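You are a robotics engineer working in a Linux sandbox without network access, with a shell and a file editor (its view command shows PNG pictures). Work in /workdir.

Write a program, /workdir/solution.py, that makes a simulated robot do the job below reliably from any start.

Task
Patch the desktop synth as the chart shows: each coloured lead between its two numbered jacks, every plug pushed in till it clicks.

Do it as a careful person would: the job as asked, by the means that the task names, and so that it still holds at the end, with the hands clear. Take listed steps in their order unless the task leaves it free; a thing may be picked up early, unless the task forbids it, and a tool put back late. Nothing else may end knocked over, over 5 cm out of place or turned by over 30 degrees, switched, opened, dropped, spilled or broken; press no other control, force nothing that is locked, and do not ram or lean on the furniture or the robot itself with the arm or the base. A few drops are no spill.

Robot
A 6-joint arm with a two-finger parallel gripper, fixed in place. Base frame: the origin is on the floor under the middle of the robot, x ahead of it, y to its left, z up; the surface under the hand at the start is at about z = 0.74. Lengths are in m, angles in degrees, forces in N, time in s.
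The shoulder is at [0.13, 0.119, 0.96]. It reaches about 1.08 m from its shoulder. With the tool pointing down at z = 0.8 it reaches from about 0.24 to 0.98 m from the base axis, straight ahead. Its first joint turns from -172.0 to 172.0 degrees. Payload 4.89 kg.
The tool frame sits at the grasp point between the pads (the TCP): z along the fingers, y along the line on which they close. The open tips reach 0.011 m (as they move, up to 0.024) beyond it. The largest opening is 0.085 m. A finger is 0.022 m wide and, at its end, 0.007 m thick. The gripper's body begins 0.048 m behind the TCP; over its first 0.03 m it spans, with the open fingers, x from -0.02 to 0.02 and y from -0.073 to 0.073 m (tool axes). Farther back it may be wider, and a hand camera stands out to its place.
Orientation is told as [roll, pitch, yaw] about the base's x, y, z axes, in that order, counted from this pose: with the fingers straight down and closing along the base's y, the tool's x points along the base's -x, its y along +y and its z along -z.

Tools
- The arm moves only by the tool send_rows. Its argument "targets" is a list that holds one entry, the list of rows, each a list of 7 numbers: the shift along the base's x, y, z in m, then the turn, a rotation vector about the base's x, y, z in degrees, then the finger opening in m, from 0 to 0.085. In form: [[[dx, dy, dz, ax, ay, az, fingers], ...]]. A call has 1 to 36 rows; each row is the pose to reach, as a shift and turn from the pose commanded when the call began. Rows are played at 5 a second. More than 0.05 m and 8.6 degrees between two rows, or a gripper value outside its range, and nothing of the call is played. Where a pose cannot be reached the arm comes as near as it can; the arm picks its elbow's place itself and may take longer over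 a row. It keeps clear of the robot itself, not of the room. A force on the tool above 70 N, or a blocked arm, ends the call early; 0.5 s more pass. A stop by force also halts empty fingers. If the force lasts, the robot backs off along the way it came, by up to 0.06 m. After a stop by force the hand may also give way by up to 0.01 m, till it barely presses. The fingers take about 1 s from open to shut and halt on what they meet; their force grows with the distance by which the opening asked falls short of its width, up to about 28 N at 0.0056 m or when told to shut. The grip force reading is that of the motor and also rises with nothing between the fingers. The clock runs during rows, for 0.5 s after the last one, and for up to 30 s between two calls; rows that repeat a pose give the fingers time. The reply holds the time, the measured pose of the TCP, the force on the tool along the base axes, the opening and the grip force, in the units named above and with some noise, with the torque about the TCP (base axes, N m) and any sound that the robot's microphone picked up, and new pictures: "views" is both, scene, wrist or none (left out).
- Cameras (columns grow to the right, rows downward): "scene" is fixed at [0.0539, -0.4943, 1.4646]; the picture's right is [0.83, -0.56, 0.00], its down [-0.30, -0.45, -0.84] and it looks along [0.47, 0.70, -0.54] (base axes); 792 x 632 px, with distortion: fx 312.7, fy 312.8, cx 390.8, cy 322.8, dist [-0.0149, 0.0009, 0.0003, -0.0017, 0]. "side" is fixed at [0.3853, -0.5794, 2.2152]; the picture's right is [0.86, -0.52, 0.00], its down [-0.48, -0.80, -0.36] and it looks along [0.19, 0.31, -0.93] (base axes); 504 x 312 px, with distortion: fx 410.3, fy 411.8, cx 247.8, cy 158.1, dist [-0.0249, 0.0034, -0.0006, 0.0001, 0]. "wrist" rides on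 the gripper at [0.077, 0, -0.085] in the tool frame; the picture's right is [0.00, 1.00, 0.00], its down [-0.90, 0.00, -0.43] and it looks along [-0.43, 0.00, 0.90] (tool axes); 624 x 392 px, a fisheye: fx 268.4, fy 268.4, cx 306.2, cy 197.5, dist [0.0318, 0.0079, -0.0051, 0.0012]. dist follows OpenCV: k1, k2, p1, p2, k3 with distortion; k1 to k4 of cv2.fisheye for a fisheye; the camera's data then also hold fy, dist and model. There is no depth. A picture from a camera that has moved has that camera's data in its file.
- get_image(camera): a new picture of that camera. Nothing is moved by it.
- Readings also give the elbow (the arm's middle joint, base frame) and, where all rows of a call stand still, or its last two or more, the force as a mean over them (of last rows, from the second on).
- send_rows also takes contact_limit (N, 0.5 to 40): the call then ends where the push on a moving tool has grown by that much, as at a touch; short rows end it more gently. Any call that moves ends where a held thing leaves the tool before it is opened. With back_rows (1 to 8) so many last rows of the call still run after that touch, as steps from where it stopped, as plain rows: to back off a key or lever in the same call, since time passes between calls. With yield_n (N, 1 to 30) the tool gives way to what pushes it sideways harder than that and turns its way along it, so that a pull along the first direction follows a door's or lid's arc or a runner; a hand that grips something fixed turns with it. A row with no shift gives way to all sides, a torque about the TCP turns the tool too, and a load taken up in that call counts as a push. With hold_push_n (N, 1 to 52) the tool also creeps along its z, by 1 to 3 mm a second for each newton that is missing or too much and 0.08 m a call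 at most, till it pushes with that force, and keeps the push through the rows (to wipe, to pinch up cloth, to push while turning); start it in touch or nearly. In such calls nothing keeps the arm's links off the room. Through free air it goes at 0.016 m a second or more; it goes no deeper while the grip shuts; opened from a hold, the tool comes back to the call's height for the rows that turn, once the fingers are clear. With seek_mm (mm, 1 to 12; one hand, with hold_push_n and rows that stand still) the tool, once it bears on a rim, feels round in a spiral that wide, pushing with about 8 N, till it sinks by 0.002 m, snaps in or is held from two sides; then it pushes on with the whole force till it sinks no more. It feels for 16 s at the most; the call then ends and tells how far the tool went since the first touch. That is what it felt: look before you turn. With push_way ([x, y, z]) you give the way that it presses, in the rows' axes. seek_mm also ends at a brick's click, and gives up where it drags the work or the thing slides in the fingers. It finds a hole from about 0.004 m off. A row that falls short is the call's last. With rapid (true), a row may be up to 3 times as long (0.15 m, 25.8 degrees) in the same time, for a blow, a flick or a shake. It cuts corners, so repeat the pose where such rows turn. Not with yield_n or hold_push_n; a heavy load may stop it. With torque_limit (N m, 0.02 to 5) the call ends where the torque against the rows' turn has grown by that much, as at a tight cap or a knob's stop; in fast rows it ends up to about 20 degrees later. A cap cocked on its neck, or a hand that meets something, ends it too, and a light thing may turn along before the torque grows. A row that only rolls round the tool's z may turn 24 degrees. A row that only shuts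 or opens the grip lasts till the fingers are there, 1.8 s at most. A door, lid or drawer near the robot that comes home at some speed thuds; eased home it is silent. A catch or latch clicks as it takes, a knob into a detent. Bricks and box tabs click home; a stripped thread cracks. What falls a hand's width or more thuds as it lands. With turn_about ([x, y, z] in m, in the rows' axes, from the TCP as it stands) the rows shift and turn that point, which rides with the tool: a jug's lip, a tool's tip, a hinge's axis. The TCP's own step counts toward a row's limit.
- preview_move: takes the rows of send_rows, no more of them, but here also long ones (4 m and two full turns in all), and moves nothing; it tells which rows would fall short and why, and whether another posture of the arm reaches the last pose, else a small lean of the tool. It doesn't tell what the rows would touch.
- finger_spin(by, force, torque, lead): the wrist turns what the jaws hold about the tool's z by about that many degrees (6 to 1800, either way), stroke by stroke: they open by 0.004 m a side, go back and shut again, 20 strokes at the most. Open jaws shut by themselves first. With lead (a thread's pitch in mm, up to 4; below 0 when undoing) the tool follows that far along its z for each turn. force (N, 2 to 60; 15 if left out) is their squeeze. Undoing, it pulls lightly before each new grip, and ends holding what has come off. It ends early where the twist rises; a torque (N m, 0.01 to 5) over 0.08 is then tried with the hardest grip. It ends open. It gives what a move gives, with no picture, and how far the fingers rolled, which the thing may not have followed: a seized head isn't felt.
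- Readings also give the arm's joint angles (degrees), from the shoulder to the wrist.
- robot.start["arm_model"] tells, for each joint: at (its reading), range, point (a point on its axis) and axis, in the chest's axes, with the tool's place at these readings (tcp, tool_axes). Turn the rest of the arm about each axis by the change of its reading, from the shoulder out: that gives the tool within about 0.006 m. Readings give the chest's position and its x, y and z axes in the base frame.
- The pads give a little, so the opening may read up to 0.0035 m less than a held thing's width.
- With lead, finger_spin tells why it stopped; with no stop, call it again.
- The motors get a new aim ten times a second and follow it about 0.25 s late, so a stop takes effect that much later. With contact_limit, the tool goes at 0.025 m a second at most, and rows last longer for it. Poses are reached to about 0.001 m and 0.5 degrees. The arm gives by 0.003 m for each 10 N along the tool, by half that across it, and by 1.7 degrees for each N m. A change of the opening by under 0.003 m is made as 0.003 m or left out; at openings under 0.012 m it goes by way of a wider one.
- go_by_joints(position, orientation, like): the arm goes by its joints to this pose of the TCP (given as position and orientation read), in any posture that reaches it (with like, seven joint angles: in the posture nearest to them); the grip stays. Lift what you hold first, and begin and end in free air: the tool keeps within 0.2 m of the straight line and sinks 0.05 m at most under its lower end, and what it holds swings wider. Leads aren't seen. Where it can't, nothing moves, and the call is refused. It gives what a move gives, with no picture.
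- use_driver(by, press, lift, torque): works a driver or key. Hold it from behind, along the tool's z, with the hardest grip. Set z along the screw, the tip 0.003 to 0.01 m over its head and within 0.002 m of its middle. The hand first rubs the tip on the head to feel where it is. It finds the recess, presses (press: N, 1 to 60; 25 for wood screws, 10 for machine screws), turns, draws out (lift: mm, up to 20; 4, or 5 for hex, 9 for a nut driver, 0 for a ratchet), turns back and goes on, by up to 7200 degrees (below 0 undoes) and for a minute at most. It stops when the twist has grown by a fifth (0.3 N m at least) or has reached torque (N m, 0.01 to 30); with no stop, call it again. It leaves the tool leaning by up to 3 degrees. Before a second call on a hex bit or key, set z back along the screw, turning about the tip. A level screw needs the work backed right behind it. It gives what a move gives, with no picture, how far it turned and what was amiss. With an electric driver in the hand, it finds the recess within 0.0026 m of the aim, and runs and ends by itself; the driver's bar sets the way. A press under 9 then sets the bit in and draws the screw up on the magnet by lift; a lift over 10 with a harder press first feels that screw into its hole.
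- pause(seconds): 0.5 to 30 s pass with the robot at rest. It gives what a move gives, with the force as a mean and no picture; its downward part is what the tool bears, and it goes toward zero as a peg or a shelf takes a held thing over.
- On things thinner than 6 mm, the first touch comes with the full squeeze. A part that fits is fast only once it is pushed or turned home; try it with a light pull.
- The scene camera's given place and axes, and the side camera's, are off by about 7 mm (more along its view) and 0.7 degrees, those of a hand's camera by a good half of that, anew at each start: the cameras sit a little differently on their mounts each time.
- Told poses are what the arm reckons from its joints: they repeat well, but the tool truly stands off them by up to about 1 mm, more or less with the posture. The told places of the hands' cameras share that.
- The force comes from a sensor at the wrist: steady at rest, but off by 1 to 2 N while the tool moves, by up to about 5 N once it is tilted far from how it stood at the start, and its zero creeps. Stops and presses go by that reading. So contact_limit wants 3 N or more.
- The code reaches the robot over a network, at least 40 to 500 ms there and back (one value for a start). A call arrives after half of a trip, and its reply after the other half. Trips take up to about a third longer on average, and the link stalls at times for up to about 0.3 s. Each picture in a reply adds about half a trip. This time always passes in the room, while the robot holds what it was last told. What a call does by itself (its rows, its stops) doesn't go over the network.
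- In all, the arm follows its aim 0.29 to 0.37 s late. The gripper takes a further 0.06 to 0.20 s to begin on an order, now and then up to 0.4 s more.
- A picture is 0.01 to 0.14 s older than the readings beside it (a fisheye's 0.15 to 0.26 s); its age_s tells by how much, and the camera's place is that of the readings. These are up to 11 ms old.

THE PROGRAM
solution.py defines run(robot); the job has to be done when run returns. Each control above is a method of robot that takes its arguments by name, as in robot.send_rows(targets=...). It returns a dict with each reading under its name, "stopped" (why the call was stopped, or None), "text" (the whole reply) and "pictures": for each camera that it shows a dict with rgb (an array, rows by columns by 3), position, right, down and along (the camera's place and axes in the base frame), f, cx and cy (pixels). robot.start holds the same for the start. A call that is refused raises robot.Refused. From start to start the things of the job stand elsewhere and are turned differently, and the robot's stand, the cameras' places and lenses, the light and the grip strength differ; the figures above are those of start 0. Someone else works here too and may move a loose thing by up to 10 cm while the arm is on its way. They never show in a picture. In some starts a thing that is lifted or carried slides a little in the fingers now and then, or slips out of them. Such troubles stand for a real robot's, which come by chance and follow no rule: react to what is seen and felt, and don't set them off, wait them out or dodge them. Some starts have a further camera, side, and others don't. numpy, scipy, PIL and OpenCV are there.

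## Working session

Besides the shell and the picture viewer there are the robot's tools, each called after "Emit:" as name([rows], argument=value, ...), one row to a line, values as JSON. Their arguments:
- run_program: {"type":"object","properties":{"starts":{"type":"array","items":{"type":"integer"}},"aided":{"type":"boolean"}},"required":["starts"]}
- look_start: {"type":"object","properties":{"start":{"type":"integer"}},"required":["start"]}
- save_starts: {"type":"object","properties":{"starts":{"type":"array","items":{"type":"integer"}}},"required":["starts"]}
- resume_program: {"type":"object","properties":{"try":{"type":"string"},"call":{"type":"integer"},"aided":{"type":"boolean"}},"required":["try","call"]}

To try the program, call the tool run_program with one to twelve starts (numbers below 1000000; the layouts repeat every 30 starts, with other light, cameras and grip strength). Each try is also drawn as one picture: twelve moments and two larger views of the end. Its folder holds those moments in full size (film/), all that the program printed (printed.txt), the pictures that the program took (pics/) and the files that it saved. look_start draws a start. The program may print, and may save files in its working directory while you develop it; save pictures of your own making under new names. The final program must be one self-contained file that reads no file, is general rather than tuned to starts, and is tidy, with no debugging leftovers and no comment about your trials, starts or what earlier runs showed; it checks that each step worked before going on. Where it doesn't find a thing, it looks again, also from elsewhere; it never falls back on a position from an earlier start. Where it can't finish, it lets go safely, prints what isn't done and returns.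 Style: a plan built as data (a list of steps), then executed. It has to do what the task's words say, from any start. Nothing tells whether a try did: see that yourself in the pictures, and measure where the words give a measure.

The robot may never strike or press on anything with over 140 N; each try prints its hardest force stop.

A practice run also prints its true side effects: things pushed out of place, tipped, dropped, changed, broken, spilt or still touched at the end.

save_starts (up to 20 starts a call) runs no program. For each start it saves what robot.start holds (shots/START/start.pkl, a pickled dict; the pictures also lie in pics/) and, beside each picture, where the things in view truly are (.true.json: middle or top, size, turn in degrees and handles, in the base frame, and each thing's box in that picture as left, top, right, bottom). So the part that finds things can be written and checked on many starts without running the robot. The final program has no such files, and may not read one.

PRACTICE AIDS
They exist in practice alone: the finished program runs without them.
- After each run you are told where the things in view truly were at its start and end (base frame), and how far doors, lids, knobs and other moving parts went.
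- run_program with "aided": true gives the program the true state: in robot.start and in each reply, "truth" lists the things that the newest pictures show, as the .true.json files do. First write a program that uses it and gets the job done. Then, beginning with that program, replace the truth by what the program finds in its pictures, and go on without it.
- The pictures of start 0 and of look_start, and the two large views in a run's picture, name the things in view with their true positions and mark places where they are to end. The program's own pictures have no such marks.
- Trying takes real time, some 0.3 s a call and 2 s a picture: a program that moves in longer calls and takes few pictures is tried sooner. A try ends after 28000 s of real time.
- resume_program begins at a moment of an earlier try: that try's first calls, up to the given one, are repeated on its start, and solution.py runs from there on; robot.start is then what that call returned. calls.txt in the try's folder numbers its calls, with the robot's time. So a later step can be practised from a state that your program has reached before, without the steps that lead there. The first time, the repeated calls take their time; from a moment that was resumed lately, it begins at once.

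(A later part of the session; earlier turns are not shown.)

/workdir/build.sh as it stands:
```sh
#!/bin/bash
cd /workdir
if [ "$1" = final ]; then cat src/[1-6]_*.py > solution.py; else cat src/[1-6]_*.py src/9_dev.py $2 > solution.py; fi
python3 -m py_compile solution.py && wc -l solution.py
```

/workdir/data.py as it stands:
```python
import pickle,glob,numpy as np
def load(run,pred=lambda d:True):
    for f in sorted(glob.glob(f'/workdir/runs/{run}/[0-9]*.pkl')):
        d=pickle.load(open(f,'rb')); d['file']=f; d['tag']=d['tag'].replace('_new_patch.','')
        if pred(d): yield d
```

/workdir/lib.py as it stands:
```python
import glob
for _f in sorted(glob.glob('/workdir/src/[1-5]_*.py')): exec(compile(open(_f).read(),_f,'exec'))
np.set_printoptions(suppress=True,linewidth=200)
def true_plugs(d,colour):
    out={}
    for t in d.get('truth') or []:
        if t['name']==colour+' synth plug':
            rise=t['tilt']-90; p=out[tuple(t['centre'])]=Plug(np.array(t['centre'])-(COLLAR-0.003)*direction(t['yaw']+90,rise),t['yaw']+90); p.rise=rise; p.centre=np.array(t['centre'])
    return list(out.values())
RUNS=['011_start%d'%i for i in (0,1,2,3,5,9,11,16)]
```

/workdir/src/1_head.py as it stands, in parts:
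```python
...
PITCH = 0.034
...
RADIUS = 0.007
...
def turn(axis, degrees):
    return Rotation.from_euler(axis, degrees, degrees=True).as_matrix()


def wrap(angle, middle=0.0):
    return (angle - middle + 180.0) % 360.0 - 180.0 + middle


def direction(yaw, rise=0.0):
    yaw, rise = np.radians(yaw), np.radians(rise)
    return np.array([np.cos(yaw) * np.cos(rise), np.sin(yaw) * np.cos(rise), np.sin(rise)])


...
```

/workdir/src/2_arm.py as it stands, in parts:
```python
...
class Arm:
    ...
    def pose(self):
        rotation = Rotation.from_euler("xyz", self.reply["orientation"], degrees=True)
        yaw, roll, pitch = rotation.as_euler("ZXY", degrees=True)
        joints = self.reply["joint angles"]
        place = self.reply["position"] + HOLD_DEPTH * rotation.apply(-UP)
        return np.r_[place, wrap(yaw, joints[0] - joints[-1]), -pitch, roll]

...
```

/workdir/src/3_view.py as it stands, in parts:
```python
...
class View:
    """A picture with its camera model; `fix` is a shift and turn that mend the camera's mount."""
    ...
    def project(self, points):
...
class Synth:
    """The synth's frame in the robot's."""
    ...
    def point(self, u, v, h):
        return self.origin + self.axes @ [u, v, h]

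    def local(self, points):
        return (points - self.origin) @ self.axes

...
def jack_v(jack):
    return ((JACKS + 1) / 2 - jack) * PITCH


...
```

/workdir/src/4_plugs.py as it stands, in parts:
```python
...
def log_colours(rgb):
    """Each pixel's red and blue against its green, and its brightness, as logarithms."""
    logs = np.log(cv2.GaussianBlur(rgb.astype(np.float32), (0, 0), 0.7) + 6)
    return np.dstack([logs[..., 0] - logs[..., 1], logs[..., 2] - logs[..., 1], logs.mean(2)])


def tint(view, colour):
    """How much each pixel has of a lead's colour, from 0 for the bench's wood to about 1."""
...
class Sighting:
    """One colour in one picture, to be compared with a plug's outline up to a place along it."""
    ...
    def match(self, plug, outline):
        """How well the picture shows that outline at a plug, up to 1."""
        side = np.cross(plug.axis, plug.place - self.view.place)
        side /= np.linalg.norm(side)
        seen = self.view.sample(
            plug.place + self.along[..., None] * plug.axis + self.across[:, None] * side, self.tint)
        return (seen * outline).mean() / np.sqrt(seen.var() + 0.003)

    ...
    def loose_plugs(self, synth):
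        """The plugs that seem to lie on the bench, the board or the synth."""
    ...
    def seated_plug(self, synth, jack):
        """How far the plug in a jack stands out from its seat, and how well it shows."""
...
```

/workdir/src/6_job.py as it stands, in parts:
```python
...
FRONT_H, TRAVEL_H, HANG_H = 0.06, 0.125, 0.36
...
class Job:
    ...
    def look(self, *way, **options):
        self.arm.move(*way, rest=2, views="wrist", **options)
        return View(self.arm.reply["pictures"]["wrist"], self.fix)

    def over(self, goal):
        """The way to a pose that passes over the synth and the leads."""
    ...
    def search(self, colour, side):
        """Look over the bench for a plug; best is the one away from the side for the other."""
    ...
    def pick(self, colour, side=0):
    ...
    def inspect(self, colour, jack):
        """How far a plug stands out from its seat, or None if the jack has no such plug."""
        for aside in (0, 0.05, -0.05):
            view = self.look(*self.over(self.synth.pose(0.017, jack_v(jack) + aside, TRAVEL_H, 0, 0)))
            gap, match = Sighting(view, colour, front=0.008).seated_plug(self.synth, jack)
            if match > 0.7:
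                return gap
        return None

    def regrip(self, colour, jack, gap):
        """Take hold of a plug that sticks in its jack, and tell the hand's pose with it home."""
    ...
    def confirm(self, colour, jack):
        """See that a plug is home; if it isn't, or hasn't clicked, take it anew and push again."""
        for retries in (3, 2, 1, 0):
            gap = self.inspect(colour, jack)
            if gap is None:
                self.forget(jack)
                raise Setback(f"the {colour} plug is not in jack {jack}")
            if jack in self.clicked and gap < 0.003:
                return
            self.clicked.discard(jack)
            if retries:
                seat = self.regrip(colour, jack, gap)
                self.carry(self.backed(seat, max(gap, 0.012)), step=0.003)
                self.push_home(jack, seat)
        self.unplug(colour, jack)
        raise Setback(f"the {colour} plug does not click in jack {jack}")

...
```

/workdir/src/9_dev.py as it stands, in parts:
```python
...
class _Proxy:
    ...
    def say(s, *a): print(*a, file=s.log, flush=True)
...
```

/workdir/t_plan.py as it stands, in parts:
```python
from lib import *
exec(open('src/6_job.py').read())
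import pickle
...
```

```bash
cd /workdir && cat > summ.py <<'E'
import sys,glob,re,numpy as np
for d in sorted(glob.glob(f'/workdir/runs/{sys.argv[1]}_*')):
    L=open(d+'/log.txt').read().split('\n'); step=''; ev=[]; holes=[]; gaps=[]; takes=[]
    for l in L:
        if l.startswith('====='): step=l[6:]
        elif 'SETBACK' in l: ev.append(f'[{step}] {l[11:]}')
        elif 'Traceback' in l: ev.append('TRACEBACK')
        elif l.startswith('   hole'): holes.append([float(x) for x in re.findall(r'-?\d+\.\d*',l)[:4]])
        elif l.startswith('   gap'): gaps.append([float(x) for x in l.split()[2:4]])
        elif l.startswith('   take'): takes.append(float(re.search(r' m(\S+)',l)[1]))
        elif re.match(r'\d+ t=',l):
            n=l.split()[0]; tag=l.split()[2]
            if 'seek' in l: ev.append(f'[{step}] seek@{n}')
            elif 'STOP' in l and not tag.endswith('touch_down'): ev.append(f'[{step}] stop {tag}@{n}')
            if 'SHORT' in l: ev.append(f'[{step}] SHORT {tag}@{n}')
            if tag.endswith('regrip.grip'): ev.append(f'[{step}] regrip@{n}')
            m=re.search(r'HEARD (.*?)( \w+ off| PIC|$)',l)
            if m and m[1].strip()!='snap': ev.append(f'[{step}] heard {m[1].strip()}@{n}')
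    h=np.array(holes); g=np.array(gaps)
    print(d.split('/')[-1], [l for l in L if l.startswith('END')], 'searches', sum(' pick.search' in l for l in L), 'finds', sum('find_synth' in l for l in L), 'min take', min(takes,default=0))
    if len(h): print('    hole v', h[:,1].min(), h[:,1].max(), 'h', h[:,2].min(), h[:,2].max(), 'above', h[:,3].min(), h[:,3].max(), ' gap', g[:,0].min(), g[:,0].max(), 'match', g[:,1].min())
    if ev: print('    '+'; '.join(ev))
    p=open(d+'/printed.txt').read().strip()
    if 'Not done' in p: print('    PRINTED', p)
E
python3 summ.py 015
```

```text
015_start30 ['END 10 t 665.7 cpu 20'] searches 11 finds 11 min take 0.86
    hole v -0.7 -0.1 h -3.9 0.4 above 0.0 0.3  gap -11.2 13.0 match 0.85
    [insert red 1] stop insert.push_home@45; [confirm red 1] regrip@52; [confirm red 1] regrip@63; [insert yellow 6] stop insert.find_hole@101; [insert yellow 6] seek@103; [insert blue 5] stop insert.find_hole@124; [insert blue 5] seek@126; [insert blue 5] stop insert.push_home@127; [confirm blue 5] regrip@134; [confirm blue 5] stop confirm.push_home@136; [confirm blue 5] regrip@143
015_start31 ['END 10 t 588.8 cpu 16'] searches 11 finds 9 min take 0.91
    hole v -0.4 0.3 h -3.6 0.6 above -0.3 0.3  gap -1.9 8.0 match 0.91
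    [insert blue 5] stop insert.find_hole@100; [insert blue 5] seek@102; [insert blue 5] stop insert.push_home@103; [confirm blue 5] regrip@110
015_start32 ['END 10 t 467.4 cpu 15'] searches 11 finds 9 min take 0.83
    hole v -0.2 0.5 h -0.7 0.2 above -0.1 0.4  gap -11.6 0.1 match 0.84
015_start35 ['END 10 t 531.3 cpu 16'] searches 11 finds 9 min take 0.9
    hole v -0.8 -0.1 h -0.3 0.5 above -0.1 0.7  gap -1.4 6.9 match 0.9
    [insert white 10] stop insert.find_hole@175; [insert white 10] seek@177; [insert white 10] stop insert.push_home@178; [confirm white 10] regrip@185
015_start39 ['END 10 t 481.2 cpu 16'] searches 11 finds 9 min take 0.89
    hole v -0.3 0.2 h -0.4 0.8 above -0.1 1.0  gap -1.4 0.4 match 0.9
    [insert red 1] stop insert.push_home@27; [insert green 11] stop insert.find_hole@154; [insert green 11] seek@156; [insert white 13] stop insert.find_hole@193; [insert white 13] seek@195
015_start41 ['END 10 t 564.9 cpu 16'] searches 11 finds 9 min take 0.91
    hole v -1.1 -0.2 h -0.9 0.4 above -0.0 0.4  gap -2.4 0.1 match 0.92
015_start42 ['END 10 t 516.3 cpu 16'] searches 11 finds 9 min take 0.87
    hole v -0.7 -0.2 h -0.2 0.7 above -0.0 0.3  gap -10.7 0.5 match 0.86
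015_start46 ['END 10 t 479.8 cpu 17'] searches 11 finds 9 min take 0.9
    hole v -1.0 -0.6 h -0.5 0.7 above -0.2 1.0  gap -2.8 -0.2 match 0.88
    [insert yellow 6] stop insert.find_hole@63; [insert yellow 6] seek@65; [insert blue 8] stop insert.find_hole@119; [insert blue 8] seek@121
015_start49 ['END 10 t 511.9 cpu 17'] searches 11 finds 9 min take 0.88
    hole v -0.9 -0.3 h -1.4 0.6 above -0.1 0.3  gap -7.6 10.2 match 0.88
    [insert red 3] stop insert.find_hole@26; [insert red 3] seek@28; [insert red 1] stop insert.find_hole@44; [insert red 1] seek@46; [insert red 1] stop insert.push_home@47; [confirm red 1] regrip@54; [confirm red 1] stop confirm.push_home@56; [confirm red 1] regrip@63; [insert yellow 6] stop insert.find_hole@101; [insert yellow 6] seek@103
015_start52 ['END 10 t 489.9 cpu 16'] searches 11 finds 9 min take 0.85
    hole v -1.1 -0.6 h -0.8 0.5 above -0.0 0.2  gap -11.3 -0.0 match 0.87
015_start53 ['END 10 t 488.2 cpu 17'] searches 11 finds 9 min take 0.86
    hole v -1.1 -0.7 h -1.5 0.5 above -0.2 0.3  gap -3.5 5.6 match 0.9
    [insert red 3] stop insert.push_home@43; [confirm red 3] regrip@50; [insert green 9] stop insert.find_hole@147; [insert green 9] seek@149
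015_start58 ['END 10 t 487.5 cpu 17'] searches 11 finds 9 min take 0.92
    hole v -1.5 -0.4 h -1.3 0.6 above -0.1 0.8  gap -1.5 1.0 match 0.91
    [insert red 3] stop insert.find_hole@26; [insert red 3] seek@28; [insert blue 5] stop insert.find_hole@102; [insert blue 5] seek@104; [insert white 10] stop insert.find_hole@179; [insert white 10] seek@181
```

```bash
cd /workdir && for d in runs/015_*; do echo $d $(grep "   take" $d/log.txt | sed 's/   take //; s/ m.*\[\(.*\)\]/ \1/; s/  */ /g; s/\[ /[/; s/10. 0.//' | tr '\n' ';'); done; grep -h "   gap" runs/015_*/log.txt | awk '$3<-3' | cut -c1-100; grep -B1 "   gap . -1[01]" runs/015_*/log.txt | grep PIC | cut -c1-60
```

```text
runs/015_start30 [237 428 -38] 0 ;[-111 302 -53] 67 ;[237 388 -38] -1 ;[-106 -81 -53] -69 ;[239 308 -38] -1 ;[-114 -100 -53] -69 ;[238 -264 -38] -0 ;[-109 -244 -53] -66 ;[238 -346 -38] -1 ;[-106 -286 -53] -69 ;
runs/015_start31 [238 427 -38] 1 ;[-151 -21 -53] -104 ;[237 387 -38] 0 ;[-107 -68 -53] -67 ;[239 308 -38] -0 ;[-110 -98 -53] -66 ;[238 -265 -38] -0 ;[-96 -240 -53] -62 ;[238 -346 -38] 0 ;[-104 -277 -53] -65 ;
runs/015_start32 [238 427 -38] 0 ;[-142 -16 -53] -109 ;[237 387 -38] -1 ;[-113 -66 -53] -69 ;[239 307 -38] -1 ;[-101 -102 -53] -63 ;[237 -265 -38] -1 ;[-104 -243 -53] -65 ;[237 -347 -38] -1 ;[-110 -280 -53] -69 ;
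runs/015_start35 [237 428 -38] 0 ;[-103 307 -53] 66 ;[237 388 -38] -1 ;[-104 -71 -53] -67 ;[239 308 -38] -1 ;[-108 -105 -53] -67 ;[238 -264 -38] -0 ;[-115 -250 -53] -72 ;[239 -347 -38] -1 13. 0.;[-106 -284 -53] -68 ;
runs/015_start39 [236 428 -38] 0 ;[-109 368 -53] 65 ;[236 389 -38] -1 ;[-115 -65 -53] -71 10. -4.;[238 309 -38] -1 ;[-104 -98 -53] -64 ;[238 -264 -38] -1 ;[-97 -246 -53] -65 ;[239 -346 -38] -1 ;[-106 -280 -53] -67 ;
runs/015_start41 [239 427 -38] 0 ;[-109 307 -53] 67 ;[238 387 -38] 1 ;[-107 -70 -53] -68 ;[239 307 -38] 0 ;[-109 -106 -53] -66 ;[237 -264 -38] 0 ;[-109 -238 -53] -65 ;[237 -346 -38] 0 ;[-107 -281 -53] -67 ;
runs/015_start42 [237 427 -38] -0 ;[-149 -25 -53] -103 ;[237 387 -38] -1 ;[-104 -73 -53] -67 ;[238 307 -38] -1 ;[-114 -99 -53] -66 ;[237 -265 -38] -1 ;[-117 -244 -53] -68 ;[237 -348 -38] -0 ;[-110 -278 -53] -66 ;
runs/015_start46 [236 429 -38] 0 ;[-110 301 -53] 67 10. 4.;[236 389 -38] -0 ;[-103 -140 -53] -66 ;[237 309 -38] -1 ;[-99 -103 -53] -64 ;[239 -263 -38] -0 ;[-108 -245 -53] -69 ;[239 -345 -38] -1 ;[-111 -277 -53] -69 ;
runs/015_start49 [236 429 -38] -0 ;[-133 -90 -53] -104 ;[235 389 -38] -0 ;[-102 -70 -53] -66 ;[238 309 -38] -1 ;[-99 -110 -53] -65 ;[239 -263 -38] -1 ;[-110 -253 -53] -70 ;[239 -345 -38] -0 ;[-102 -287 -53] -68 ;
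runs/015_start52 [237 428 -38] 0 ;[-135 -92 -53] -101 ;[237 388 -38] -0 ;[-107 -64 -53] -67 ;[238 307 -38] -1 ;[-107 -113 -53] -67 ;[237 -264 -38] -0 ;[-110 -252 -53] -70 ;[237 -347 -38] -0 ;[-110 -278 -53] -69 ;
runs/015_start53 [237 428 -38] 1 ;[-105 369 -53] 65 ;[237 388 -38] -0 ;[-102 -73 -53] -67 ;[239 308 -38] -0 ;[-97 -106 -53] -63 ;[238 -264 -38] -0 ;[-101 -252 -53] -66 ;[238 -346 -38] -0 ;[-107 -282 -53] -69 ;
runs/015_start58 [238 428 -38] 1 ;[-108 303 -53] 68 ;[237 388 -38] 0 ;[-103 -74 -53] -67 ;[238 308 -38] -0 ;[-105 -112 -53] -67 ;[236 -264 -38] -0 ;[-105 -246 -53] -66 ;[238 -346 -38] 0 16. 0.;[-111 -283 -53] -68 ;
   gap 3 -7.2 0.89 TRUE [([-3, 135, 1], 0, 0)]
   gap 4 -9.3 0.87 TRUE [([-3, 101, 1], 0, 0)]
   gap 6 -10.5 0.88 TRUE [([-3, 33, 1], 0, 0)]
   gap 4 -9.2 0.86 TRUE [([-2, 101, 1], 0, 0)]
   gap 6 -11.2 0.85 TRUE [([-2, 33, 1], 0, 0)]
   gap 1 -4.3 0.89 TRUE [([-3, 203, 1], 0, 1)]
   gap 4 -11.5 0.85 TRUE [([-3, 101, 1], 0, 0)]
   gap 6 -11.0 0.87 TRUE [([-4, 34, 1], 0, 0)]
   gap 1 -11.6 0.89 TRUE [([-3, 203, 1], 0, 0)]
   gap 3 -7.4 0.89 TRUE [([-3, 135, 1], 0, 0)]
   gap 4 -11.4 0.84 TRUE [([-3, 101, 1], 0, 0)]
   gap 6 -11.2 0.86 TRUE [([-3, 33, 1], 0, 0)]
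   gap 6 -9.3 0.88 TRUE [([-4, 34, 1], 0, 0)]
   gap 6 -10.7 0.87 TRUE [([-4, 34, 1], 0, 0)]
   gap 3 -7.3 0.88 TRUE [([-4, 135, 1], 0, 1)]
   gap 1 -7.6 0.88 TRUE [([-4, 203, 1], -1, 1)]
   gap 6 -10.8 0.87 TRUE [([-4, 33, 1], 0, 1)]
   gap 6 -11.3 0.87 TRUE [([-4, 33, 1], 0, 0)]
   gap 1 -3.5 0.92 TRUE [([-2, 203, 1], 0, 0)]
runs/015_start30/log.txt-108 t=288.1 confirm.inspect  [ 17.4
runs/015_start30/log.txt-244 t=649.5 confirm.inspect  [ 17.4
runs/015_start32/log.txt-68 t=160.3 confirm.inspect  [ 17.2 
runs/015_start32/log.txt-84 t=194.0 confirm.inspect  [ 17.3 
runs/015_start32/log.txt-197 t=451.1 confirm.inspect  [ 16.8
runs/015_start32/log.txt-199 t=454.1 confirm.inspect  [ 16.7
runs/015_start32/log.txt-200 t=455.7 confirm.inspect  [ 17.4
runs/015_start42/log.txt-200 t=502.6 confirm.inspect  [ 17. 
runs/015_start52/log.txt-84 t=202.2 confirm.inspect  [ 16.8 
runs/015_start52/log.txt-200 t=477.1 confirm.inspect  [ 17.1
```

```bash
cd /workdir && grep -n "" runs/015_start30/log.txt | sed -n '1,14p;46,82p' | cut -c1-215 | sed 's/STOP.*by as much/STOP/; s/^[0-9]*://'
```

```text
1 t=3.7 find_synth  [ 469.7 -170.  1120.1] -20.0 -0.1 0.0 F [ 0.5  0.6 -0.1] w 0.0851     PIC
2 t=8.4 find_synth  [ 249.7 -433.2 1119.8] -60.1 0.1 0.0 F [-0.1 -0.4  0.3] w 0.0851     PIC
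3 t=13.5 find_synth.measure_synth  [ 456.8 -185.6  940. ] -0.1 14.9 0.0 F [1.1 0.6 0. ] w 0.0851     PIC
4 t=16.2 find_synth.measure_synth  [ 444.1 -308.1  877.4] 21.8 18.1 15.1 F [-0.9 -0.7 -0.7] w 0.0851     PIC
5 t=18.9 find_synth.measure_synth  [ 466.8 -188.2  857.7] -0.3 10.1 -0.2 F [ 0.1 -0.   0.1] w 0.0851     PIC
6 t=21.5 find_synth.measure_synth  [453.1 -67.9 877.7] -22.0 12.1 -15.0 F [1.  1.3 0.9] w 0.0851     PIC
7 t=24.0 find_synth.measure_synth  [-90.   -0.1  79.4] 0.1 10.2 0.1 F [0.3 0.4 0.2] w 0.0284     
8 t=26.6 find_synth.measure_synth.touch_down  [ -89.8 -200.6   -3.5] 0.1 10.1 0.1 F [0.1 0.1 0.2] w 0.0284     
9 t=29.5 find_synth.measure_synth.touch_down cont [ -89.8 -200.   -46.2] 0.1 10.1 0.0 F [0.4 0.2 0.4] w 0.0284     
10 t=32.5 find_synth.measure_synth.touch_down cont [ -89.8 -199.6  -55.2] 0.1 10.1 0.0 F [0.4 0.2 0.6] w 0.0284 STOP     
11 t=33.9 find_synth.measure_synth.touch_down  [ -90.  -199.7  -55.3] 0.0 9.6 -0.1 F [-0.1  0.3  0.3] w 0.0284     
12 t=39.0 read_chart  [200.3 279.7 199.7] 0.2 53.7 0.1 F [1.2 1.6 1.6] w 0.0284     PIC
   chart {'red': [1, 3], 'yellow': [4, 6], 'blue': [5, 8], 'green': [9, 11], 'white': [10, 13]} synth [ 0.5119 -0.1895  0.7991] 0.03 fix [-0.0045 -0.0032  0.0084 -0.0003  0.0083 -0.0036]
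===== pick red 1
   seen ['[-110  301  -53] 67 m0.95', '[-16 106 -38] -3 m0.79'] TRUE [([-103, 319, -53], 66, 0), ([-3, 135, 1], 0, 0)]
35 t=104.3 pick.look_closer  [-110.8  300.8   27.3] 66.6 10.2 0.0 F [-0.  -0.4 -0.5] w 0.0284     PIC
   seen ['[-111  302  -53] 67 m0.97', '[-149  222  -53] -119 m0.63', '[-149  222  -53] -121 m0.63', '[-149  222  -53] -119 m0.62', '[-148  223  -53] -119 m0.62'] TRUE [([-103, 319, -53], 66, 0), ([-3, 135, 1], 0,
   take [-111  302  -53] 67 m0.97 [10.  0.]
36 t=106.1 pick.touch_down  [-111.4  301.6   -3.2] 66.6 10.1 0.0 F [-0.1 -0.1 -0.3] w 0.0284     
37 t=109.0 pick.touch_down cont [-110.9  301.7  -45.8] 66.6 10.2 0.0 F [-0.1 -0.6  0.1] w 0.0284     red off [-0.3 -0.6 -7.2] yaw -1 rise 0 
38 t=111.5 pick.touch_down cont [-111.1  301.6  -53.7] 66.6 10.1 0.0 F [-1.  -0.1  1.3] w 0.0284 STOP a    red off [-0.2 -0.8  0.6] yaw -1 rise 0 
39 t=112.9 pick.touch_down  [-111.2  301.7  -53.6] 67.1 9.5 0.1 F [-0.1 -0.2 -0.1] w 0.0284     red off [-0.2 -0.9  0.5] yaw -1 rise 0 
40 t=115.1 pick.grip  [-111.1  301.4  -53. ] 67.0 9.7 0.0 F [-0.6 -0.4  0.8] w 0.0132     red off [-0.4 -0.1 -0.1] yaw 0 rise 0 
41 t=116.7 pick  [-111.3  301.7  -28. ] 67.0 9.7 0.0 F [-0.2 -0.6 -1.2] w 0.0132     red off [-0.6 -0.4 -0.1] yaw 0 rise 0 
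===== insert red 1
42 t=120.8 insert  [-77.3 204.4  39.9] 0.1 10.1 -0.2 F [ 0.2 -0.   0.6] T [0.04 0.03 0.  ] w 0.0128     red off [-0.5  0.4 -0.3] yaw -1 rise 4 
43 t=123.1 insert.find_hole  [-61.4 204.3  -0.1] 0.1 10.1 -0.2 F [ 0.1  0.5 -0. ] T [-0.06 -0.01 -0.01] w 0.0128     red off [-0.4  0.5 -0.3] yaw -1 rise 4 
44 t=127.2 insert.find_hole cont [-40.8 203.8  -0.7] -0.1 9.5 -0.1 F [-6.  -1.6 -2.2] T [-0.1   0.18 -0.14] w 0.0128     red off [ 0. -0. -0.] yaw -1 rise 2 
   hole [ 0.  -0.3 -1.2] above 0.1
45 t=129.9 insert.push_home cont [-33.4 203.9  -0.1] -0.2 8.9 0.2 F [-0.1  1.3  0.1] T [-0.1   0.26 -0.07] w 0.0128 STOP a    red off [-0.4 -0.1 -0.6] yaw -1 ris
46 t=131.2 insert.push_home  [-33.3 203.9  -0.2] -0.0 9.6 0.0 F [ 0.5  0.7 -0.2] T [-0.08  0.29 -0.17] w 0.0128     red off [-0.4 -0.1 -0.5] yaw -1 rise 2 
47 t=133.5 insert.push_home.withdraw.grip  [-33.3 203.9  -0.1] -0.0 9.9 0.1 F [ 0.   0.7 -0. ] T [-0.11 -0.04 -0.01] w 0.022     red off [-0.4 -0.1  0.7] yaw -1 rise 1 
48 t=135.2 insert.push_home.withdraw  [-38.4 203.8  29.3] 0.0 9.9 0.2 F [ 0.3  0.7 -0.9] T [-0.08  0.01 -0.06] w 0.022     
===== confirm red 1
49 t=137.8 confirm.inspect  [ 17.1 204.4 125. ] -0.1 0.6 -0.1 F [-0.2  0.4 -0.1] w 0.022     PIC
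   gap 1 0.4 0.88 TRUE [([-15, 203, 1], -1, 1)]
50 t=140.3 confirm.regrip  [-30.8 203.9  39.3] 0.3 10.2 0.0 F [ 1.1  0.6 -0.4] w 0.022     
51 t=143.3 confirm.regrip cont [-23.2 203.8  -0.1] 0.3 10.1 0.0 F [ 0.2 -0.   0.3] w 0.022     red off [-10.6   0.1   0.7] yaw -1 rise 1 
52 t=145.6 confirm.regrip.grip  [-23.1 203.6   0.1] 0.3 10.2 0.0 F [-0.  -0.4  0.4] w 0.0132     red off [-10.6   0.3   0.6] yaw -1 rise 1 
53 t=147.5 confirm  [-34.9 203.7   0.2] 0.2 10.2 0.0 F [ 0.7 -2.1 -0.4] w 0.0128     red off [-10.8  -0.2   0.5] yaw -0 rise 1 
54 t=150.7 confirm.push_home cont [-21.8 203.9   0.4] -0.2 9.5 0.0 F [-9.8 -1.3  2.1] T [ 0.    0.08 -0.08] w 0.0128     red off [-11.   -0.1   0.5] yaw -1 rise 0 
55 t=152.6 confirm.push_home cont [-20.6 203.9   0.4] -0.3 9.4 -0.1 F [-14.7  -2.1   4.2] T [-0.1   0.02 -0.13] w 0.0128     red off [-10.2  -0.2   0.5] yaw -1 rise 0 
56 t=154.6 confirm.push_home cont [-16.3 203.7   0.6] -0.2 9.5 -0.1 F [-9.7 -2.4  2.4] T [-0.1   0.01 -0.11] w 0.0128     red off [-10.5   0.    0.3] yaw -1 rise 0 
57 t=155.9 confirm.push_home  [-16.2 203.7   0.3] -0.1 9.9 0.0 F [-1.5 -0.6  1.9] T [-0.04 -0.12 -0.06] w 0.0128     red off [-10.5   0.1   0.3] yaw -1 rise 1 
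58 t=157.9 confirm.push_home.withdraw.grip  [-16.2 203.7   0.3] -0.1 9.9 0.0 F [-0.5  0.2  0.6] T [-0.02 -0.06 -0.03] w 0.022     red off [-10.5   0.1   0.3] yaw -1 rise 1 
59 t=159.6 confirm.push_home.withdraw  [-22.  204.3  29.5] -0.1 10.0 0.0 F [ 0.2 -0.6 -0.1] T [ 0.1   0.03 -0.04] w 0.022     
60 t=162.1 confirm.inspect  [ 16.8 203.8 124.1] -0.1 0.1 -0.1 F [0.1 0.1 0.3] w 0.022     PIC
   gap 1 4.4 0.87 TRUE [([-8, 203, 1], -1, 1)]
61 t=164.6 confirm.regrip  [-34.2 204.3  39.7] -0.1 9.7 0.0 F [ 0.7 -0.3 -0.1] w 0.022     
62 t=167.5 confirm.regrip cont [-27.4 204.    0.1] -0.1 10.1 0.1 F [-0.  -0.4  0.5] w 0.0216     red off [ 0.6 -0.2  0.5] yaw -1 rise 1 
63 t=169.7 confirm.regrip.grip  [-27.5 203.7   0.2] 0.3 10.1 0.1 F [ 0.  -0.8  0.4] w 0.0132     red off [0.7 0.1 0.4] yaw -1 rise 1 
```

```bash
cd /workdir && cat > t_gapview.py <<'E'
from lib import *
import pickle,sys
ims=[]
for a in sys.argv[1:]:
    f,colour,jack=a.split(':'); jack=int(jack)
    d=pickle.load(open(f'runs/{f}.pkl','rb')); v=View(d['pictures']['wrist'],d['fix']); sy=Synth(*d['synth'])
    s=Sighting(v,colour,front=0.008); print(a,s.seated_plug(sy,jack))
    c=v.project(sy.point(-0.022,jack_v(jack),0)).astype(int)
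    sl=np.s_[c[1]-50:c[1]+50,c[0]-35:c[0]+35]
    im=cv2.resize(v.rgb[sl],None,fx=4,fy=4,interpolation=cv2.INTER_CUBIC)
    t=cv2.resize((s.tint[sl]*230).astype(np.uint8),None,fx=4,fy=4,interpolation=cv2.INTER_CUBIC)
    ims.append(np.vstack([im[...,::-1],np.dstack([t]*3)]))
cv2.imwrite('v1.png',np.hstack(ims))
E
python3 t_gapview.py 015_start30/049:red:1 015_start30/108:yellow:6 015_start32/068:yellow:6 015_start32/197:red:1 015_start52/084:yellow:6
```

```text
015_start30/049:red:1 (np.float64(0.00037674165144562237), np.float64(0.8796840906143188))
015_start30/108:yellow:6 (np.float64(-0.01051635742187503), np.float64(0.8755400776863098))
015_start32/068:yellow:6 (np.float64(0.01286049281805751), np.float64(0.07399013638496399))
015_start32/197:red:1 (np.float64(-0.011599651426076897), np.float64(0.8889791965484619))
015_start52/084:yellow:6 (np.float64(-0.010828323364257814), np.float64(0.8708796501159668))
```

View /workdir/v1.png

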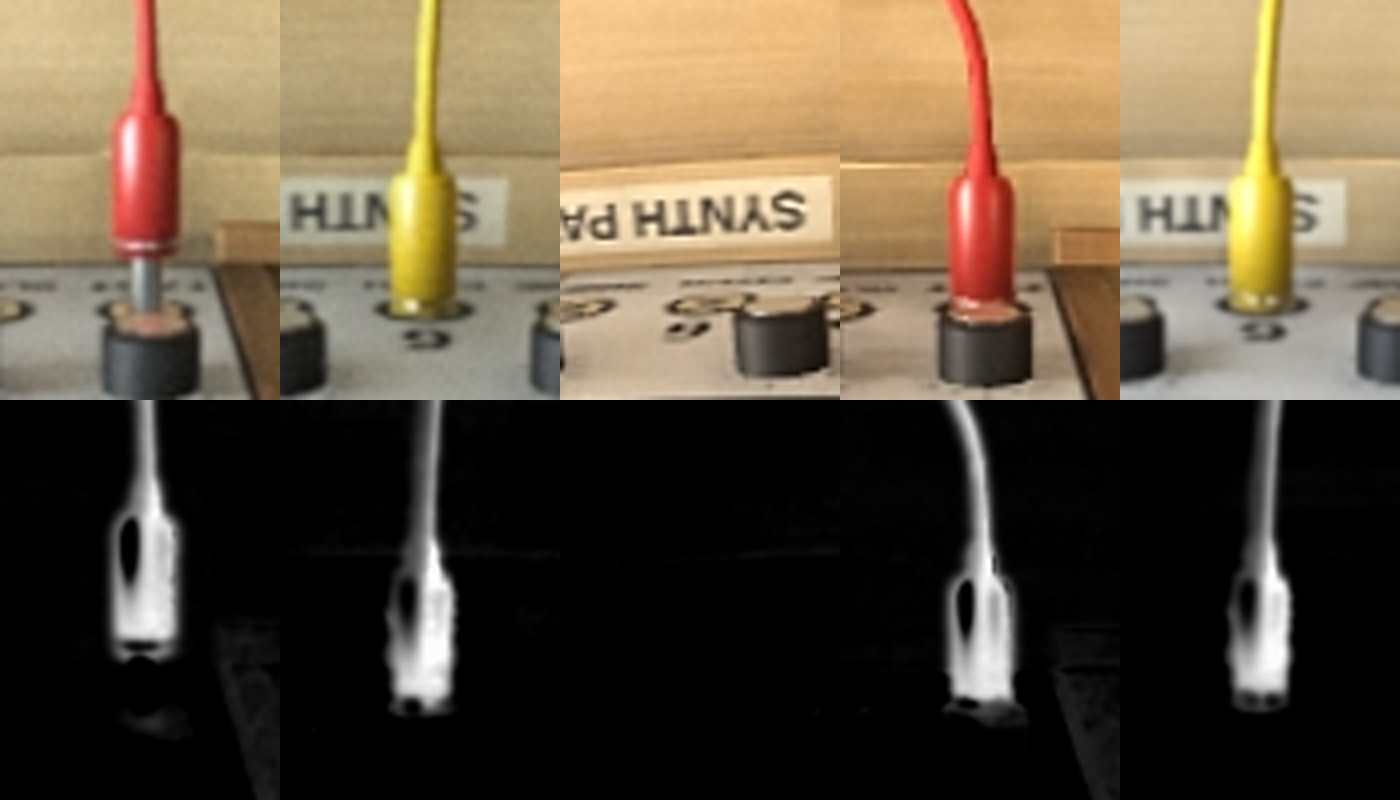

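```bash
cd /workdir && cat > t_gap.py <<'E'
from lib import *
import lib,pickle,sys,glob,collections
from data import load
_t=tint
def tint2(view,colour):
    t=_t(view,colour)
    g=log_colours(view.rgb)[...,2]
    k=cv2.getStructuringElement(cv2.MORPH_ELLIPSE,(9,9))
    shine=((g-cv2.morphologyEx(g,cv2.MORPH_OPEN,k))/0.12).clip(0,1)
    near=cv2.dilate(t,cv2.getStructuringElement(cv2.MORPH_ELLIPSE,(9,9)))
    return np.maximum(t,shine*near*(cv2.morphologyEx(t,cv2.MORPH_CLOSE,k)/0.3).clip(0,1))
def tint3(view,colour):
    t=_t(view,colour); k=cv2.getStructuringElement(cv2.MORPH_ELLIPSE,(7,7))
    return cv2.morphologyEx(t,cv2.MORPH_CLOSE,k)
res=collections.defaultdict(list)
for run in sorted(glob.glob('runs/015_*'))+['runs/012_start43','runs/012_start46']:
    for d in load(run[5:],lambda d:d['tag'].endswith('inspect')):
        sy=Synth(*d['synth']); v=View(d['pictures']['wrist'],d['fix']); colour=d['colour']
        ro=Rotation.from_euler('xyz',d['orientation'],degrees=True); vv=sy.local(np.array(d['position']))[1]
        jack=int(round(7-vv/PITCH))
        tr=[sy.local(p.centre) for p in true_plugs(d,colour)]; tr=[t for t in tr if abs(t[1]-jack_v(jack))<0.008]
        if not tr: continue
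        true=-(tr[0][0]+0.003)
        for name,f,front in (('old',_t,0.008),('front',_t,0.008 if colour=='white' else 0.028),('shine',tint2,0.008),('close',tint3,0.008),('shine+front',tint2,0.008 if colour=='white' else 0.028)):
            lib.tint=f
            g,m=Sighting(v,colour,front=front).seated_plug(sy,jack); res[name,colour].append(((g-true)*1000,m))
for k in sorted(res):
    a=np.array(res[k]); print(k,len(a),'err',np.percentile(a[:,0],[0,5,50,95,100]).round(1),'match',np.percentile(a[:,1],[0,50]).round(2))
E
time python3 t_gap.py
```

```text
('close', 'blue') 59 err [-2.5 -1.4 -0.5  0.5  0.7] match [0.94 0.96]
('close', 'green') 56 err [-2.6 -2.1 -0.9  0.4  1. ] match [0.96 0.97]
('close', 'red') 71 err [-2.7 -2.2 -1.1 -0.2  0.4] match [0.93 0.96]
('close', 'white') 57 err [-1.7 -1.2  0.1  1.1  1.6] match [0.95 0.97]
('close', 'yellow') 57 err [-10.8  -8.8  -1.    0.4   0.8] match [0.85 0.93]
('front', 'blue') 59 err [-2.5 -2.3 -1.   0.   0.2] match [0.92 0.94]
('front', 'green') 56 err [-2.4 -1.5  0.1  1.6  2.4] match [0.93 0.95]
('front', 'red') 71 err [-1.9 -0.8  0.1  1.3  1.6] match [0.88 0.92]
('front', 'white') 57 err [-1.6 -1.3  0.1  1.   1.6] match [0.95 0.97]
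('front', 'yellow') 57 err [-2.  -1.4  0.6  1.5  2.2] match [0.81 0.91]
('old', 'blue') 59 err [-2.4 -1.4 -0.4  0.6  0.8] match [0.94 0.96]
('old', 'green') 56 err [-2.6 -2.  -0.9  0.5  1.2] match [0.92 0.95]
('old', 'red') 71 err [-11.4  -7.9  -1.3  -0.    0.7] match [0.87 0.9 ]
('old', 'white') 57 err [-1.6 -1.3  0.1  1.   1.6] match [0.95 0.97]
('old', 'yellow') 57 err [-11.9 -11.5  -0.8   0.6   0.9] match [0.84 0.9 ]
('shine', 'blue') 59 err [-1.5 -0.3  1.3  2.6  3.5] match [0.91 0.96]
('shine', 'green') 56 err [-2.3 -1.9 -0.8  1.   1.2] match [0.96 0.97]
('shine', 'red') 71 err [-2.5 -2.  -0.9  0.4  0.9] match [0.94 0.96]
('shine', 'white') 57 err [-1.2 -0.8  0.2  1.2  2.2] match [0.94 0.96]
('shine', 'yellow') 57 err [-4.3 -2.6 -0.1  1.2  1.8] match [0.91 0.96]
('shine+front', 'blue') 59 err [-4.1 -3.8 -2.4 -1.1 -0.8] match [0.85 0.9 ]
('shine+front', 'green') 56 err [-3.7 -3.2 -1.9 -0.7 -0.4] match [0.95 0.97]
('shine+front', 'red') 71 err [-4.1 -2.9 -1.6 -0.5 -0. ] match [0.95 0.96]
('shine+front', 'white') 57 err [-1.2 -0.8  0.2  1.2  2.2] match [0.94 0.96]
('shine+front', 'yellow') 57 err [-3.  -2.9 -1.2  0.5  1.6] match [0.91 0.95]
real	1m42.829s
user	1m35.048s
sys	0m7.573s
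```

```bash
cd /workdir && cat > t_loose.py <<'E'
from lib import *
import lib,pickle,sys,glob,collections
from data import load
from multiprocessing import Pool
cv2.setNumThreads(1)
_t=tint
def tint2(view,colour):
    t=_t(view,colour)
    g=log_colours(view.rgb)[...,2]
    k=cv2.getStructuringElement(cv2.MORPH_ELLIPSE,(9,9))
    shine=((g-cv2.morphologyEx(g,cv2.MORPH_OPEN,k))/0.12).clip(0,1)
    near=cv2.dilate(t,cv2.getStructuringElement(cv2.MORPH_ELLIPSE,(9,9)))
    return np.maximum(t,shine*near*(cv2.morphologyEx(t,cv2.MORPH_CLOSE,k)/0.3).clip(0,1))
def tint3(view,colour):
    t=_t(view,colour); k=cv2.getStructuringElement(cv2.MORPH_ELLIPSE,(7,7))
    return cv2.morphologyEx(t,cv2.MORPH_CLOSE,k)
def work(run):
    out=[]
    for d in load(run[5:],lambda d:d['tag'].endswith(('search','look_closer'))):
        sy=Synth(*d['synth']); v=View(d['pictures']['wrist'],d['fix']); colour=d['colour']
        tr=true_plugs(d,colour)
        barrels=[sy.point(-0.014,jack_v(j),0) for j in d['seated']]
        def in_a_jack(plug):
            ray = plug.place + RADIUS * plug.axis - v.place
            return any(np.linalg.norm(np.cross(b - v.place, ray)) < 0.016 * np.linalg.norm(ray) for b in barrels)
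        for name,f in (('old',_t),('close',tint3)):
            lib.tint=f
            ps=[p for p in Sighting(v,colour).loose_plugs(sy) if not in_a_jack(p)]
            good=[];bad=[0]
            for p in ps:
                m=[(t,s) for t in tr for s in (0,180) if np.linalg.norm(t.centre-0.019*direction(t.yaw+s)-p.place)<0.008 and abs(wrap(t.yaw+s-p.yaw))<15]
                if m:
                    t,s=m[0]; e=(p.place-(t.centre-0.019*direction(t.yaw+s)))@turn('z',p.yaw)*1000; good.append((p.match,e[0],e[1],wrap(p.yaw-t.yaw-s)))
                else: bad.append(p.match)
            out.append((name,d['tag'].split('.')[-1],colour,*(max(good) if good else (0,0,0,0)),max(bad),d['file'][14:]))
    return out
if __name__=='__main__':
    R=sum(Pool(2).map(work,sorted(glob.glob(f'runs/{sys.argv[1]}_*'))),[])
    res=collections.defaultdict(list)
    for r in R: res[r[:3]].append(r[3:8])
    for k in sorted(res):
        a=np.array(res[k]); print(k,len(a),'true',np.percentile(a[:,0],[0,50]).round(2),'false',np.percentile(a[:,4],[50,100]).round(2),'along',np.percentile(a[:,1],[0,100]).round(1),'across',np.percentile(a[:,2],[0,100]).round(1),'yaw',np.percentile(a[:,3],[0,100]).round(1))
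    for r in R:
        if r[7]>0.74 or r[3]<0.82: print(r[:3],np.round(r[3:8],2),r[8])
E
time python3 t_loose.py 015
```

```text
('close', 'look_closer', 'blue') 24 true [0.95 0.97] false [0.65 0.68] along [-0.7  1.9] across [-1.4  1.9] yaw [-1.2  0.3]
('close', 'look_closer', 'green') 24 true [0.96 0.97] false [0.63 0.66] along [-0.5  1.8] across [-1.2  1.8] yaw [-2.3  0.3]
('close', 'look_closer', 'red') 24 true [0.93 0.97] false [0.64 0.67] along [-2.2  1.9] across [-0.7  2.1] yaw [-1.2  0.7]
('close', 'look_closer', 'white') 24 true [0.85 0.92] false [0.65 0.68] along [-1.5  1.9] across [-2.   2.2] yaw [-1.6  0.5]
('close', 'look_closer', 'yellow') 24 true [0.86 0.96] false [0.66 0.7 ] along [-2.   0.2] across [-0.3  2.4] yaw [-1.7  0.5]
('close', 'search', 'blue') 24 true [0.96 0.96] false [0.6 0.7] along [-0.6  3. ] across [-0.5  2.4] yaw [-1.3  0.3]
('close', 'search', 'green') 36 true [0.   0.97] false [0.6  0.68] along [-1.1  2.2] across [-0.8  2.3] yaw [-1.8  0.9]
('close', 'search', 'red') 24 true [0.96 0.97] false [0.6  0.65] along [-2.4  2.5] across [-1.1  1.9] yaw [-1.2  1.1]
('close', 'search', 'white') 24 true [0.88 0.95] false [0.7  0.76] along [-1.8  1.3] across [-1.8  1.6] yaw [-2.3  0.7]
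('close', 'search', 'yellow') 24 true [0.92 0.96] false [0.62 0.7 ] along [-3.1  1.7] across [-0.8  2.2] yaw [-2.   1.1]
('old', 'look_closer', 'blue') 24 true [0.93 0.96] false [0.65 0.67] along [-0.6  1.8] across [-1.4  1.9] yaw [-1.2  0.3]
('old', 'look_closer', 'green') 24 true [0.91 0.96] false [0.63 0.66] along [-1.   1.8] across [-1.2  1.8] yaw [-2.6  0.3]
('old', 'look_closer', 'red') 24 true [0.89 0.96] false [0.64 0.67] along [-2.5  1.9] across [-0.7  2.1] yaw [-1.4  1. ]
('old', 'look_closer', 'white') 24 true [0.85 0.91] false [0.64 0.67] along [-1.5  2. ] across [-2.   1.6] yaw [-1.5  0.5]
('old', 'look_closer', 'yellow') 24 true [0.83 0.94] false [0.66 0.7 ] along [-2.2  0.2] across [-0.3  2.4] yaw [-1.5  0.6]
('old', 'search', 'blue') 24 true [0.95 0.96] false [0.6  0.68] along [-0.6  2.8] across [-0.5  2.4] yaw [-1.3  0.2]
('old', 'search', 'green') 36 true [0.   0.96] false [0.6  0.68] along [-1.7  1.9] across [-0.8  2.3] yaw [-1.8  0.9]
('old', 'search', 'red') 24 true [0.94 0.96] false [0.6  0.65] along [-2.8  2.6] across [-1.1  1.9] yaw [-1.3  1.1]
('old', 'search', 'white') 24 true [0.88 0.95] false [0.68 0.72] along [-1.7  1.3] across [-1.8  1.5] yaw [-2.3  0.7]
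('old', 'search', 'yellow') 24 true [0.9  0.95] false [0.62 0.7 ] along [-3.6  1.8] across [-0.8  2.2] yaw [-2.  1.]
('old', 'search', 'green') [0 0 0 0 0] 015_start30/166.pkl
('close', 'search', 'green') [0 0 0 0 0] 015_start30/166.pkl
('close', 'search', 'white') [ 0.97  0.04 -0.09 -0.17  0.76] 015_start30/225.pkl
('old', 'search', 'green') [0 0 0 0 0] 015_start31/133.pkl
('close', 'search', 'green') [0 0 0 0 0] 015_start31/133.pkl
('old', 'search', 'green') [0 0 0 0 0] 015_start32/122.pkl
('close', 'search', 'green') [0 0 0 0 0] 015_start32/122.pkl
('old', 'search', 'green') [0 0 0 0 0] 015_start35/122.pkl
('close', 'search', 'green') [0 0 0 0 0] 015_start35/122.pkl
('old', 'search', 'green') [0 0 0 0 0] 015_start39/122.pkl
('close', 'search', 'green') [0 0 0 0 0] 015_start39/122.pkl
('close', 'search', 'white') [ 0.98  0.13 -0.06 -0.11  0.75] 015_start39/183.pkl
('old', 'search', 'green') [0 0 0 0 0] 015_start41/122.pkl
('close', 'search', 'green') [0 0 0 0 0] 015_start41/122.pkl
('old', 'search', 'green') [0 0 0 0 0] 015_start42/122.pkl
('close', 'search', 'green') [0 0 0 0 0] 015_start42/122.pkl
('close', 'search', 'white') [ 0.98  0.56 -0.49 -0.41  0.74] 015_start42/181.pkl
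('old', 'search', 'green') [0 0 0 0 0] 015_start46/127.pkl
('close', 'search', 'green') [0 0 0 0 0] 015_start46/127.pkl
('old', 'search', 'green') [0 0 0 0 0] 015_start49/146.pkl
('close', 'search', 'green') [0 0 0 0 0] 015_start49/146.pkl
('old', 'search', 'green') [0 0 0 0 0] 015_start52/122.pkl
('close', 'search', 'green') [0 0 0 0 0] 015_start52/122.pkl
('old', 'search', 'green') [0 0 0 0 0] 015_start53/131.pkl
('close', 'search', 'green') [0 0 0 0 0] 015_start53/131.pkl
('close', 'search', 'white') [ 0.98 -0.3  -0.51 -0.27  0.75] 015_start53/192.pkl
('old', 'search', 'green') [0 0 0 0 0] 015_start58/126.pkl
('close', 'search', 'green') [0 0 0 0 0] 015_start58/126.pkl
real	2m12.751s
user	4m14.577s
sys	0m4.129s
```

```bash
cd /workdir && python3 - <<'E'
p='src/6_job.py'; s=open(p).read()
s=s.replace('''        for aside in (0, 0.05, -0.05):
            view = self.look(*self.over(self.synth.pose(0.017, jack_v(jack) + aside, TRAVEL_H, 0, 0)))
            gap, match = Sighting(view, colour, front=0.008).seated_plug(self.synth, jack)
''','''        front = 0.008 if colour == "white" else 0.028  # white does not show against the panel
        for aside in (0, 0.05, -0.05):
            view = self.look(*self.over(self.synth.pose(0.017, jack_v(jack) + aside, TRAVEL_H, 0, 0)))
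            gap, match = Sighting(view, colour, front).seated_plug(self.synth, jack)
''')
s=s.replace("if jack in self.clicked and gap < 0.003:","if jack in self.clicked and gap < 0.005:")
open(p,'w').write(s)
E
cat > fault.py <<'E'

import zlib
_rng, _left = [], [4]
_getattr = _Proxy.__getattr__
def _faulty(s, name):
    call = _getattr(s, name)
    def _w(**kw):
        j = s.job
        if not _rng: _rng.append(np.random.default_rng(zlib.crc32(s.start['pictures']['wrist']['rgb'].tobytes()) + SEED))
        fr = sys._getframe(1); names = []
        while fr: names.append(fr.f_code.co_name); fr = fr.f_back
        rows = kw['targets'][0]
        if _left[0] and 'carry' in names and not {'find_hole', 'push_home', 'confirm'} & set(names) and _rng[0].random() < RATE * len(rows):
            _left[0] -= 1
            k = _rng[0].integers(len(rows)); row = rows[k][:6]
            s.say('!! FAULT at row', k, 'of', len(rows))
            part = rows[:k + 1][:34]
            r = call(targets=[part + [part[-1][:6] + [0.03]]], views='none')
            r = call(targets=[[[0] * 6 + [0.03]] * 2 + [[0] * 6 + [0.0]]], views='none')
            r = call(targets=[[[0] * 6 + [0.0]] * 3], views='scene')
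            return dict(r, stopped='injected: the held thing left the tool')
        return call(**kw)
    return _w
_Proxy.__getattr__ = _faulty
SEED, RATE = 0, 0.009
E
./build.sh dev fault.py
```

```text
1165 solution.py
```

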